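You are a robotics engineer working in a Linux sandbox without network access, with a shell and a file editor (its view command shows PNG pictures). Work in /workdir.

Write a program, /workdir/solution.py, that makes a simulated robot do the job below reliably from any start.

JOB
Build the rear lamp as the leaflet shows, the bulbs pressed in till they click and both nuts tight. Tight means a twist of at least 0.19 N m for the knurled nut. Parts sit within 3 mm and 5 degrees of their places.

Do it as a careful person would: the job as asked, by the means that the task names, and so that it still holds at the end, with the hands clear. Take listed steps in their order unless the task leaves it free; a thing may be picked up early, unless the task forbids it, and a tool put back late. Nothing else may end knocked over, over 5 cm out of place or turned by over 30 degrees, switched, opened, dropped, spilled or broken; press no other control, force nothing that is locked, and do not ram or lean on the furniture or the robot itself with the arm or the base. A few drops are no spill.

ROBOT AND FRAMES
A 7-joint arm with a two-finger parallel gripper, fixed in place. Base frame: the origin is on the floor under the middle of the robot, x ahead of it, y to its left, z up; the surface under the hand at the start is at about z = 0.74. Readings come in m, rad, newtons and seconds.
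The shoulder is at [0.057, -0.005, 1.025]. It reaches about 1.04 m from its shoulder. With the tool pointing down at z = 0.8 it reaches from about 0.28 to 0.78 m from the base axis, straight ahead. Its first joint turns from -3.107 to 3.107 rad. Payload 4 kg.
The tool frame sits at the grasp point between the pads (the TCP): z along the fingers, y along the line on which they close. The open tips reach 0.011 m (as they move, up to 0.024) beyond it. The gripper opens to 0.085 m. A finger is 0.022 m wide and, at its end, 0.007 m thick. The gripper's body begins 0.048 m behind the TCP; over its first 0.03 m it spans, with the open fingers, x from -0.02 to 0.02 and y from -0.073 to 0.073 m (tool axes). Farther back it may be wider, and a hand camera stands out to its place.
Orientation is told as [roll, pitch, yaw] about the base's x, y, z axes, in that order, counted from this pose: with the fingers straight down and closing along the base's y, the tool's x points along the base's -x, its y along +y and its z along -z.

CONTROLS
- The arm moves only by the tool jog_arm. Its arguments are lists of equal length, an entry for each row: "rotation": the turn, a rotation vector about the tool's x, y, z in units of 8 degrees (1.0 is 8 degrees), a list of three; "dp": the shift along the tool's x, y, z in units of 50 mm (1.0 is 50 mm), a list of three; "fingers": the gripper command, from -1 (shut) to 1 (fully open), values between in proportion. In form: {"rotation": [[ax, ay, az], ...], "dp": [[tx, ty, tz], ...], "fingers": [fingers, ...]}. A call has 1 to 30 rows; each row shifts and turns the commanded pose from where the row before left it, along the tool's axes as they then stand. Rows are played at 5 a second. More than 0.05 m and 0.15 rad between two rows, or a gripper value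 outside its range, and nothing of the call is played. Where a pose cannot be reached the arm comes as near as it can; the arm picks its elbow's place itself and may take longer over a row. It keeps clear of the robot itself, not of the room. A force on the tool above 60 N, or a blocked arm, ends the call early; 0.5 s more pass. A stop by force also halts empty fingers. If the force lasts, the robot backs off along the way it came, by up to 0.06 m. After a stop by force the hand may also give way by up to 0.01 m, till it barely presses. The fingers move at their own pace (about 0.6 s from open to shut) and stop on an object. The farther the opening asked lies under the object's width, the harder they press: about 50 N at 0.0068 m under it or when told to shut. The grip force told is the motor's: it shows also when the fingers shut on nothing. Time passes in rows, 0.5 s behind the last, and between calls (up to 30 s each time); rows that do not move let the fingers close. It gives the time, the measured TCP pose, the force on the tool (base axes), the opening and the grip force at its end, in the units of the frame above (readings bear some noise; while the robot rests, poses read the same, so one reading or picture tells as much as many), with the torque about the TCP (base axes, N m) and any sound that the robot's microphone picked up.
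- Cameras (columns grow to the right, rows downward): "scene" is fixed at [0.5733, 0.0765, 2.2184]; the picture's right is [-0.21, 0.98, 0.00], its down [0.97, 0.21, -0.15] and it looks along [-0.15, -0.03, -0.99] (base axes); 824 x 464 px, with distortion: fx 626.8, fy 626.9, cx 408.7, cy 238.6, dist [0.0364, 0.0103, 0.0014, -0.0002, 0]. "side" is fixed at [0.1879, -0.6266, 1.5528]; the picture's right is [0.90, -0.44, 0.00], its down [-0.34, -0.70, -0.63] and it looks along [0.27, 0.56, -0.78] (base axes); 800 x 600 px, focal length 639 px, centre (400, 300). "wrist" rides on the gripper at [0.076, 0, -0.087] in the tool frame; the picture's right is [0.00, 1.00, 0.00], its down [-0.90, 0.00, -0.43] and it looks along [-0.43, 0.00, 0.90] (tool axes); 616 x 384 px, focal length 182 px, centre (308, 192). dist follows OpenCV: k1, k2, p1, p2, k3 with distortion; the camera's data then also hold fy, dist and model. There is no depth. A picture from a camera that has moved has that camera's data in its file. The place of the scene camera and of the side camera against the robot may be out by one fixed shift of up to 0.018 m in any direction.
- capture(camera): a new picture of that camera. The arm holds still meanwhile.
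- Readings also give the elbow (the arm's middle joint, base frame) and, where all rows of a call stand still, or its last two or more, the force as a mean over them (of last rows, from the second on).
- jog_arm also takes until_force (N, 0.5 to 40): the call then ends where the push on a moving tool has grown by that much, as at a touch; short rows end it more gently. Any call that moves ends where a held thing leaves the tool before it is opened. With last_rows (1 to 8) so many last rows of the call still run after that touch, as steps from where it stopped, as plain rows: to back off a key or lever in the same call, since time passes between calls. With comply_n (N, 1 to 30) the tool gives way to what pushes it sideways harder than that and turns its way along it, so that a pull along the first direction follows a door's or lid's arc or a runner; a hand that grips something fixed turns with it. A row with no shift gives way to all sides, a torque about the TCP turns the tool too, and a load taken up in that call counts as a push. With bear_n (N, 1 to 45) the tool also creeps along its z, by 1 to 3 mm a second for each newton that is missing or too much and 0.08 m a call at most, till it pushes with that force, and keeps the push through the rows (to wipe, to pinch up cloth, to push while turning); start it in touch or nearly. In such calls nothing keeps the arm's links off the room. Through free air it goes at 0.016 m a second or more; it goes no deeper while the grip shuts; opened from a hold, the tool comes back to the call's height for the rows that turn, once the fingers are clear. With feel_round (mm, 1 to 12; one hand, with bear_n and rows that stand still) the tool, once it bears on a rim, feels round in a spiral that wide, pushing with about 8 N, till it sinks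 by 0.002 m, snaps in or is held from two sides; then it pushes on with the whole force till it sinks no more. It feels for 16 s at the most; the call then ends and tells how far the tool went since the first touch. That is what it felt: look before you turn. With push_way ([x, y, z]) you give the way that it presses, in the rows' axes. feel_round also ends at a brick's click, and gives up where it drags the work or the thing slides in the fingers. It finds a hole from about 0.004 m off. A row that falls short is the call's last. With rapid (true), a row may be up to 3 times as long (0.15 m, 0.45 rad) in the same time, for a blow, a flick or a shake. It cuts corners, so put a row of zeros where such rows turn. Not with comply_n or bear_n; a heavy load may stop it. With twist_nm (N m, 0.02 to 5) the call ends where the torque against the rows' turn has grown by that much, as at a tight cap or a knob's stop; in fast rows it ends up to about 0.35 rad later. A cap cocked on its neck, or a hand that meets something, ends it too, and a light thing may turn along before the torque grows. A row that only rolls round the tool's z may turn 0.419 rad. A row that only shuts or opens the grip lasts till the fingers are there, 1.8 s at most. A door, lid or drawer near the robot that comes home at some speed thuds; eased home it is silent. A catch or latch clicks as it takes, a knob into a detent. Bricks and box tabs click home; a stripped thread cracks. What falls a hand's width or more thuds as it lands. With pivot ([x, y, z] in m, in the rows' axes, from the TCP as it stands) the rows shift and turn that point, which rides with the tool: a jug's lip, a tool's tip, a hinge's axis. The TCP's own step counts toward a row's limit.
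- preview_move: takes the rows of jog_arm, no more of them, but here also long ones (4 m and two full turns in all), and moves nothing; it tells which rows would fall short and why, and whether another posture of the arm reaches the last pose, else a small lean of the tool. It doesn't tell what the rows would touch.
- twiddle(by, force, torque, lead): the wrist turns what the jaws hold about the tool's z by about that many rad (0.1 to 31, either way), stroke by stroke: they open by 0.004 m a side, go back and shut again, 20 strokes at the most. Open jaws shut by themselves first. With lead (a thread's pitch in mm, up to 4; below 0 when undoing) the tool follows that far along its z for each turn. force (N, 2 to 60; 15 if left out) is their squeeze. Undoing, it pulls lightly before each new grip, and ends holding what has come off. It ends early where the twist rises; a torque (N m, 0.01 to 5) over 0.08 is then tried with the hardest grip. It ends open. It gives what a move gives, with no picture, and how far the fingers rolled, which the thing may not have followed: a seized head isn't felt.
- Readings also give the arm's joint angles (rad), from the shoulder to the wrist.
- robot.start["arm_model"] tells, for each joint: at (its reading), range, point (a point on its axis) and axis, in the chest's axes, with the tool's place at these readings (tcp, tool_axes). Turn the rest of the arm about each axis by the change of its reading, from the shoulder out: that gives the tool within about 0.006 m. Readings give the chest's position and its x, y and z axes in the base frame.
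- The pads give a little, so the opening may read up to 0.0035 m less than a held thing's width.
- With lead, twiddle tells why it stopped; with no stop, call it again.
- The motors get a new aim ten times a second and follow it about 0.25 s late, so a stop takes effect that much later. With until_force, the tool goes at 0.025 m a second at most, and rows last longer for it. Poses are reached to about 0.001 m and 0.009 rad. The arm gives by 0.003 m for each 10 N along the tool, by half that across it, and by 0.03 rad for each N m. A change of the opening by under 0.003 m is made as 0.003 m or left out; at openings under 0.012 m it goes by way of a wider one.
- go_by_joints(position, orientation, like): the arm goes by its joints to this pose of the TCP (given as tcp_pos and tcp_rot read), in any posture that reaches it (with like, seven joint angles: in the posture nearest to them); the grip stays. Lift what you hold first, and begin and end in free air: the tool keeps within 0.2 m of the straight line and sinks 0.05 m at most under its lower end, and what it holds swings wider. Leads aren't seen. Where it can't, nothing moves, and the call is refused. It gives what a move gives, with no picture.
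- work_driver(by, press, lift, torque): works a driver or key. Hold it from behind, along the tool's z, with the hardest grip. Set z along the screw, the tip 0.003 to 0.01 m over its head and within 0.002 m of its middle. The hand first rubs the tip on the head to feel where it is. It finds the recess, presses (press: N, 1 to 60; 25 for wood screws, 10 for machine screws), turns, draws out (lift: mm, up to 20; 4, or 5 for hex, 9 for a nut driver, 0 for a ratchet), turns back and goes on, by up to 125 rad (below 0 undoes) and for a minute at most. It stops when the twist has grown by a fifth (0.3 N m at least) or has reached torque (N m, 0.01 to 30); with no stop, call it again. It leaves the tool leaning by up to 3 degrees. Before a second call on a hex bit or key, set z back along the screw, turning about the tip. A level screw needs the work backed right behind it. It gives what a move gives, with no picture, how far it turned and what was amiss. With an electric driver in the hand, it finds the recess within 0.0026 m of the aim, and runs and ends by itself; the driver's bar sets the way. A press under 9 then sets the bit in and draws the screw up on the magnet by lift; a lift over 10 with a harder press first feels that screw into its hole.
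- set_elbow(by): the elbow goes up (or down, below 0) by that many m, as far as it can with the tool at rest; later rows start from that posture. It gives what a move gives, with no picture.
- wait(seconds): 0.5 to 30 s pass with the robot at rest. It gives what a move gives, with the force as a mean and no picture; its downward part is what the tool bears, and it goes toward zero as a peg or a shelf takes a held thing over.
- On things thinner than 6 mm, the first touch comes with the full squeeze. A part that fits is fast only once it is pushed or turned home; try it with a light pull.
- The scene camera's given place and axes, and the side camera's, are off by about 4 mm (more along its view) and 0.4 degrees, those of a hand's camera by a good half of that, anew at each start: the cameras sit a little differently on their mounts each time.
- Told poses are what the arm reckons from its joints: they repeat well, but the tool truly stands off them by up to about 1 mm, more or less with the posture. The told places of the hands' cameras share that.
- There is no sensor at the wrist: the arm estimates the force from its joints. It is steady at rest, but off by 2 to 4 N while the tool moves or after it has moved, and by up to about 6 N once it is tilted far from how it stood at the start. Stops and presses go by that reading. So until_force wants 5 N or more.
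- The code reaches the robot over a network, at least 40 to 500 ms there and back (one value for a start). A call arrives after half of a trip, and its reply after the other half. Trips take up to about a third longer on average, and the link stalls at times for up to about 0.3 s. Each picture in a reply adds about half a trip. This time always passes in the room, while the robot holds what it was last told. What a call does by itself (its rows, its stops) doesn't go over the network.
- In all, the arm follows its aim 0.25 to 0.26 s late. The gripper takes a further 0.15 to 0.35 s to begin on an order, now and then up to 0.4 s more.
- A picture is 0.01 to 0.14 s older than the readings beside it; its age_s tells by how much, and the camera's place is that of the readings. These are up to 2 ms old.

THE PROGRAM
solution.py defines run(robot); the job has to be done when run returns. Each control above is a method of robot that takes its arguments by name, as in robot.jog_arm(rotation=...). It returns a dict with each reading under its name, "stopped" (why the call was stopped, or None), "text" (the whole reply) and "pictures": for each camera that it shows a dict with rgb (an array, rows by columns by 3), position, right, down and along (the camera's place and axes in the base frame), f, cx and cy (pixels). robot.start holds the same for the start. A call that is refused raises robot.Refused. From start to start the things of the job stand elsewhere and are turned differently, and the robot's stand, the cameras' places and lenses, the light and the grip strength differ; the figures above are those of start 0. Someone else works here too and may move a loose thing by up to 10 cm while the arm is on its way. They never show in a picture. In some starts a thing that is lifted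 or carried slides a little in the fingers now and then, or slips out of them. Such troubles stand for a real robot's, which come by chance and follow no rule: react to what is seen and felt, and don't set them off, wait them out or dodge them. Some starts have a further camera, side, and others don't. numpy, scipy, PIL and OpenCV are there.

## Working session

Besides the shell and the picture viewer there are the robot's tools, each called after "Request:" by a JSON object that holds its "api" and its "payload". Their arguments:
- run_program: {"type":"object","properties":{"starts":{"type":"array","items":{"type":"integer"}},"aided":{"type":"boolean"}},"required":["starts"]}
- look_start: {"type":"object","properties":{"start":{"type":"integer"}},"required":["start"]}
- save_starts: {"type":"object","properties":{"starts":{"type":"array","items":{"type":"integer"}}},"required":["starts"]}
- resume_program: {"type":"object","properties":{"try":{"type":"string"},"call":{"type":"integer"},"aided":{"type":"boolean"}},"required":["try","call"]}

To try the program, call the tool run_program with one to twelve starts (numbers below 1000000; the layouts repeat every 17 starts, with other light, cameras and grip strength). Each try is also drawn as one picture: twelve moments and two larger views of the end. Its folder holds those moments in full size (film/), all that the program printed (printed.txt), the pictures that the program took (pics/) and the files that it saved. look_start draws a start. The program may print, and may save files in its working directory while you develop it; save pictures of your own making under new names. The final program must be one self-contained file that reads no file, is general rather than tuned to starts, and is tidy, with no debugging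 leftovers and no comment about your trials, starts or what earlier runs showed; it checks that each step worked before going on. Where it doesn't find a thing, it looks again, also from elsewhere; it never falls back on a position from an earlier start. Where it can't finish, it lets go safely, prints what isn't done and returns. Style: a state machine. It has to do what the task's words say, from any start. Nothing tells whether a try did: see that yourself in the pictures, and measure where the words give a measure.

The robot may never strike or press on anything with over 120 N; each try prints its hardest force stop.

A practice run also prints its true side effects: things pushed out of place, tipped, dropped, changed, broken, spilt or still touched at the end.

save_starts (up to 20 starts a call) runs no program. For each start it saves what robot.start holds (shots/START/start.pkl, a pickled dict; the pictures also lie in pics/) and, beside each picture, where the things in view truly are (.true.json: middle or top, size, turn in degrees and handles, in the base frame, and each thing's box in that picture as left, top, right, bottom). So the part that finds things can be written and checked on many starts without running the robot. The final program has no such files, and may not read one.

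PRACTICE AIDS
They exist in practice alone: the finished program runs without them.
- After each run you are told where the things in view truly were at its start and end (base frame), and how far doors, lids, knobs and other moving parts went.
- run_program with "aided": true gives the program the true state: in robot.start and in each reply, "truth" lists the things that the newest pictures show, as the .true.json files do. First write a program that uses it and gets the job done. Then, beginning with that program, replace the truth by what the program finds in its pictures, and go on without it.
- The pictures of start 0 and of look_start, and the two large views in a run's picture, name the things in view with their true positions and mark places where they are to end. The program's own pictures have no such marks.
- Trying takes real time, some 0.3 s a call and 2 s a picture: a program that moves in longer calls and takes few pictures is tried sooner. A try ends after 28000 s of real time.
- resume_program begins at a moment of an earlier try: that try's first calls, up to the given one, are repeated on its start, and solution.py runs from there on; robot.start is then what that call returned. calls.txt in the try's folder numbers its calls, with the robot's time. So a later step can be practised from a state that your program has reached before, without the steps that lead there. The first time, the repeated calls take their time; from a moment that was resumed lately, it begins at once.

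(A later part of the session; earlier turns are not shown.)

```bash
cd /workdir; grep -h twiddle runs/019_*/log.txt | sed -e 's/.*stop=//' | sed -e 's/[0-9]\+\.[0-9]\+$//' | sort | uniq -c | sort -rn | head -30; for s in 2 11 3; do echo == $s; grep -A40 '^\[tighten' runs/019_start$s/log.txt | cut -c1-330 | head -14; done
```

```text
     37 '' heard=None 
     35 'the twist at the wrist rose to the torque asked for' heard=None 
      1 'it turns too hard, or the strokes slip, at about 0.34 N m' heard=None 
== 2
[tighten] step 11 call 715 shot 149 t=1514 p=[0.541 0.364 0.886] q=[ 0.8  0.9  0.4  1.1 -0.4  1.3 -2.2]
      #720 twiddle t=1566 p=[0.5399, 0.3644, 0.8237] F=[-1.2, 0.5, 0.9] T=[-0.08, -0.37, 0.14] w=0.0385/0 stop='it turns too hard, or the strokes slip, at about 0.34 N m' heard=None 3.56
      #726 twiddle t=1596 p=[0.363, 0.5417, 0.8256] F=[-1.2, 0.2, -0.5] T=[-0.07, -0.32, 0.1] w=0.0392/0 stop='the twist at the wrist rose to the torque asked for' heard=None 2.443
      #732 twiddle t=1666 p=[0.54, 0.3648, 0.8243] F=[-1.9, -0.3, -0.9] T=[0.09, -0.41, 0.02] w=0.0392/0 stop='the twist at the wrist rose to the torque asked for' heard=None 9.652
      #739 twiddle t=1689 p=[0.3636, 0.5416, 0.8247] F=[-1.9, 0.3, -0.4] T=[-0.03, -0.41, 0.04] w=0.0381/0 stop='the twist at the wrist rose to the torque asked for' heard=None 0.175
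      #748 twiddle t=1715 p=[0.5406, 0.3649, 0.8247] F=[0.1, 0.1, -2.0] T=[-0.08, 0.05, 0.07] w=0.0392/0 stop='the twist at the wrist rose to the torque asked for' heard=None 0.209
      #754 twiddle t=1738 p=[0.3635, 0.5413, 0.825] F=[-1.4, 0.6, -0.5] T=[0.01, -0.24, 0.09] w=0.0392/0 stop='the twist at the wrist rose to the torque asked for' heard=None 0.367
      #760 twiddle t=1818 p=[0.5402, 0.3644, 0.8234] F=[-1.5, -0.1, 0.3] T=[-0.04, -0.29, 0.09] w=0.0392/0 stop='' heard=None 13.998
      #761 twiddle t=1830 p=[0.5399, 0.3648, 0.8235] F=[-0.7, 0.3, -0.5] T=[0.11, -0.21, 0.07] w=0.0385/0 stop='the twist at the wrist rose to the torque asked for' heard=None 0.017
      #770 twiddle t=1866 p=[0.3626, 0.5411, 0.8246] F=[-1.3, 0.6, 0.6] T=[-0.02, -0.35, -0.03] w=0.0385/0 stop='the twist at the wrist rose to the torque asked for' heard=None 0.995
>> stuck: the nuts do not stay tight
[give_up] step 11 call 772 shot 149 t=1870 p=[0.363 0.541 0.885] q=[ 1.1  0.9  0.1  1.  -0.1  1.2 -1.1]
[finish] step 11 call 772 shot 149 t=1870 p=[0.363 0.541 0.885] q=[ 1.1  0.9  0.1  1.  -0.1  1.2 -1.1]
>> not done: tighten the nuts
== 11
[tighten] step 11 call 550 shot 127 t=1321 p=[0.47  0.293 0.887] q=[ 1.   0.7  0.7  1.6 -0.5  1.1 -2.5]
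      #556 twiddle t=1365 p=[0.4704, 0.2939, 0.8239] F=[1.6, 0.3, 1.7] T=[-0.12, 0.28, -0.23] w=0.0378/0 stop='the twist at the wrist rose to the torque asked for' heard=None 4.625
      #561 twiddle t=1408 p=[0.2936, 0.4701, 0.8245] F=[1.3, -0.3, 1.0] T=[0.1, 0.38, -0.1] w=0.0378/0 stop='the twist at the wrist rose to the torque asked for' heard=None 4.049
      #567 twiddle t=1430 p=[0.4699, 0.2933, 0.8246] F=[0.2, -1.1, 0.6] T=[0.08, 0.08, -0.06] w=0.0382/0 stop='the twist at the wrist rose to the torque asked for' heard=None 0.0
      #576 twiddle t=1473 p=[0.2931, 0.4701, 0.8246] F=[0.8, -1.0, 2.3] T=[0.29, 0.28, -0.24] w=0.0394/0 stop='the twist at the wrist rose to the torque asked for' heard=None 3.491
      #582 twiddle t=1511 p=[0.4707, 0.2937, 0.8238] F=[-0.5, -1.2, 2.0] T=[0.27, -0.1, -0.13] w=0.0378/0 stop='the twist at the wrist rose to the torque asked for' heard=None 3.508
      #589 twiddle t=1551 p=[0.293, 0.4701, 0.8248] F=[1.3, -0.1, 2.6] T=[0.18, 0.29, -0.12] w=0.0382/0 stop='the twist at the wrist rose to the torque asked for' heard=None 3.491
      #596 twiddle t=1586 p=[0.4708, 0.2933, 0.8246] F=[0.3, -0.1, 1.7] T=[0.21, 0.16, -0.14] w=0.0378/0 stop='the twist at the wrist rose to the torque asked for' heard=None 0.977
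      #603 twiddle t=1611 p=[0.2931, 0.4702, 0.8247] F=[0.5, -0.3, 0.6] T=[0.12, 0.15, -0.29] w=0.0378/0 stop='the twist at the wrist rose to the torque asked for' heard=None 0.367
>> stuck: the nuts do not stay tight
[give_up] step 11 call 605 shot 127 t=1614 p=[0.293 0.47  0.884] q=[ 1.   0.7 -0.1  1.5  0.1  1.  -0.5]
[finish] step 11 call 605 shot 127 t=1614 p=[0.293 0.47  0.884] q=[ 1.   0.7 -0.1  1.5  0.1  1.  -0.5]
>> not done: tighten the nuts
== 3
[tighten] step 11 call 564 shot 127 t=1241 p=[0.505 0.33  0.885] q=[ 0.9  0.8  0.5  1.3 -0.4  1.2 -2.1]
      #567 twiddle t=1280 p=[0.5055, 0.3289, 0.8254] F=[0.6, -0.5, 0.7] T=[-0.1, 0.04, 0.21] w=0.0392/0 stop='the twist at the wrist rose to the torque asked for' heard=None 4.328
      #576 twiddle t=1322 p=[0.3288, 0.5056, 0.8242] F=[-0.2, 0.4, 0.1] T=[-0.03, -0.08, 0.1] w=0.0380/0 stop='the twist at the wrist rose to the torque asked for' heard=None 3.334
      #581 twiddle t=1342 p=[0.5053, 0.3288, 0.8248] F=[0.8, -0.9, 0.1] T=[0.11, 0.06, 0.09] w=0.0392/0 stop='the twist at the wrist rose to the torque asked for' heard=None 0.017
      #588 twiddle t=1367 p=[0.3295, 0.5059, 0.8248] F=[-1.1, -1.1, 0.7] T=[0.05, -0.34, 0.07] w=0.0392/0 stop='the twist at the wrist rose to the torque asked for' heard=None 0.454
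      #597 twiddle t=1392 p=[0.5055, 0.3289, 0.8245] F=[0.5, -1.4, -0.5] T=[-0.02, -0.11, -0.01] w=0.0392/0 stop='the twist at the wrist rose to the torque asked for' heard=None 0.175
      #604 twiddle t=1415 p=[0.3287, 0.5057, 0.8251] F=[-0.1, -0.6, 1.5] T=[0.16, -0.01, -0.1] w=0.0380/0 stop='the twist at the wrist rose to the torque asked for' heard=None 0.017
[finish] step 11 call 606 shot 127 t=1418 p=[0.329 0.506 0.885] q=[ 1.   0.8 -0.2  1.3  0.1  1.1 -0.2]
>> the lamp is built
```

```bash
cd /workdir; grep -A22 '^\[press' runs/019_start3/log.txt | cut -c1-220 | head -30; ls runs/019_start3; head -c 1500 runs/019_start3/printed.txt; tail -5 runs/019_start3/calls.txt | cut -c1-200
```

```text
[press] step 2 call 136 shot 35 t=232 p=[0.354 0.464 0.879] q=[ 1.1  0.8 -0.5  1.7  1.2  1.2  0.9]
      #137 jog_arm t=239 p=[0.3734, 0.4618, 0.8567] F=[1.3, -1.1, -0.3] T=[0.27, 0.07, -0.02] w=0.0000/36 stop='' heard=None 
      #138 jog_arm t=242 p=[0.3729, 0.4625, 0.8355] F=[0.6, -2.3, 3.8] T=[0.33, -0.03, 0.08] w=0.0000/38 stop='touch' heard=None 
      #139 jog_arm t=243 p=[0.3729, 0.4624, 0.8354] F=[0.9, -1.2, 6.1] T=[0.25, 0.03, 0.06] w=0.0000/38 stop='' heard=None 
      #140 jog_arm t=244 p=[0.3732, 0.4628, 0.8353] F=[0.5, -1.4, 9.7] T=[0.18, 0.0, 0.04] w=0.0000/38 stop='' heard=None 
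      #141 jog_arm t=246 p=[0.3734, 0.463, 0.8353] F=[0.2, -1.9, 12.8] T=[0.17, 0.01, 0.03] w=0.0000/38 stop='' heard=None 
      #142 jog_arm t=247 p=[0.3735, 0.4632, 0.8353] F=[-0.5, -2.9, 15.9] T=[0.14, 0.03, 0.04] w=0.0000/38 stop='' heard=None 
      #143 jog_arm t=248 p=[0.3733, 0.4632, 0.8352] F=[0.1, -2.9, 19.1] T=[0.15, 0.13, 0.02] w=0.0000/38 stop='' heard=None 
      #144 jog_arm t=249 p=[0.3733, 0.4632, 0.8351] F=[-0.1, -2.6, 21.9] T=[0.21, 0.08, 0.02] w=0.0000/38 stop='' heard=None 
      #145 jog_arm t=250 p=[0.3731, 0.4632, 0.8351] F=[0.3, -3.0, 23.6] T=[0.2, 0.08, 0.02] w=0.0000/38 stop='' heard=None 
      #146 jog_arm t=251 p=[0.3732, 0.4631, 0.8351] F=[-0.6, -2.5, 26.1] T=[0.17, 0.02, -0.01] w=0.0000/38 stop='' heard=None 
      #147 jog_arm t=252 p=[0.3731, 0.4634, 0.835] F=[-0.3, -3.2, 29.1] T=[0.13, 0.0, 0.0] w=0.0000/38 stop='' heard=None 
      #148 jog_arm t=254 p=[0.373, 0.4634, 0.8349] F=[-0.1, -3.0, 31.9] T=[0.09, 0.04, -0.01] w=0.0000/38 stop='' heard=None 
      #149 jog_arm t=255 p=[0.3731, 0.4635, 0.834] F=[-0.2, -3.7, 32.8] T=[0.06, 0.11, -0.02] w=0.0000/38 stop='' heard='snap' 
      #150 jog_arm t=256 p=[0.3725, 0.4615, 0.8349] F=[1.1, -0.9, 1.9] T=[0.16, 0.11, 0.06] w=0.0000/36 stop='' heard=None 
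      #151 jog_arm t=258 p=[0.3732, 0.4618, 0.8761] F=[1.2, -0.8, 0.4] T=[0.18, 0.04, 0.02] w=0.0000/36 stop='' heard=None 
      #152 jog_arm t=259 p=[0.373, 0.462, 0.8757] F=[0.7, -0.2, 0.4] T=[0.1, -0.02, 0.04] w=0.0504/0 stop='' heard=None 
[check] step 2 call 152 shot 35 t=259 p=[0.373 0.462 0.876] q=[ 0.8  0.8 -0.4  1.3  0.3  1.1 -0.2]
      fit [0.2 0.2 0.3 0.  0.  1.3] share 0.77 n 216
      fit [ 0.1  0.4  1.5 -2.   0.  -0. ] share 0.74 n 49
>> bulb: [0.1 0.4 1.5]
    true [[-122.1, 98.3, -22.8, 85], [4.9, -109.8, -22.8, 85], [61.6, 0.5, 19.2, 0]]
[find] step 3 call 154 shot 36 t=260 p=[0.373 0.462 0.876] q=[ 0.8  0.8 -0.4  1.3  0.3  1.1 -0.2]
--
[press] step 3 call 222 shot 53 t=399 p=[0.399 0.419 0.88 ] q=[ 0.9  0.7 -0.5  1.8  1.3  1.1  0.9]
      #223 jog_arm t=405 p=[0.4169, 0.4175, 0.856] F=[2.1, 0.3, 0.3] T=[-0.17, 0.36, -0.01] w=0.0000/36 stop='' heard=None 
      #224 jog_arm t=409 p=[0.4172, 0.4182, 0.8357] F=[2.0, -1.2, 2.5] T=[0.08, 0.29, 0.1] w=0.0000/38 stop='touch' heard=None 
      #225 jog_arm t=410 p=[0.4172, 0.4182, 0.8355] F=[1.2, -1.2, 5.1] T=[0.07, 0.18, 0.07] w=0.0000/38 stop='' heard=None 
      #226 jog_arm t=411 p=[0.4172, 0.4181, 0.8354] F=[1.0, -0.7, 7.5] T=[0.03, 0.17, 0.07] w=0.0000/38 stop='' heard=None 
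      #227 jog_arm t=412 p=[0.4175, 0.4183, 0.8353] F=[0.7, -1.0, 10.5] T=[0.0, 0.18, 0.07] w=0.0000/38 stop='' heard=None 
calls.txt
film
film.png
log.txt
pics
printed.txt
shots.pkl
snaps.pkl
solution.py
gasket: [ 0.3 -0.8  0.9]@0/62; reflector: [ 0.7 -0.   0.5]@1/96; bulb: [0.1 0.4 1.5]@2/154; !the bulb is no longer where it was@3/165; bulb: [-0.1  0.4  1.5]@3/239; bulb: [-0.5  0.1  0.4]@4/313; amber lens: [ 0.3 -0.1  1.9]@5/352; red lens: [1.1 0.2 0.6]@6/387; white lens: [ 0.8 -0.1  2.2]@7/420; SLIP(bring); !the part left the fingers@8/437; bezel: [ 2.1 -1.4  1.3]@8/484; nut: [ 0.4  0.2 -0.1]@9/526; nut: [0.3 0.3 1.7]@10/564; the lamp is built@11/608
604 1414.9 s twiddle
605 1416.2 s jog_arm
606 1417.7 s jog_arm
607 1418.6 s jog_arm
608 1420.8 s jog_arm
```

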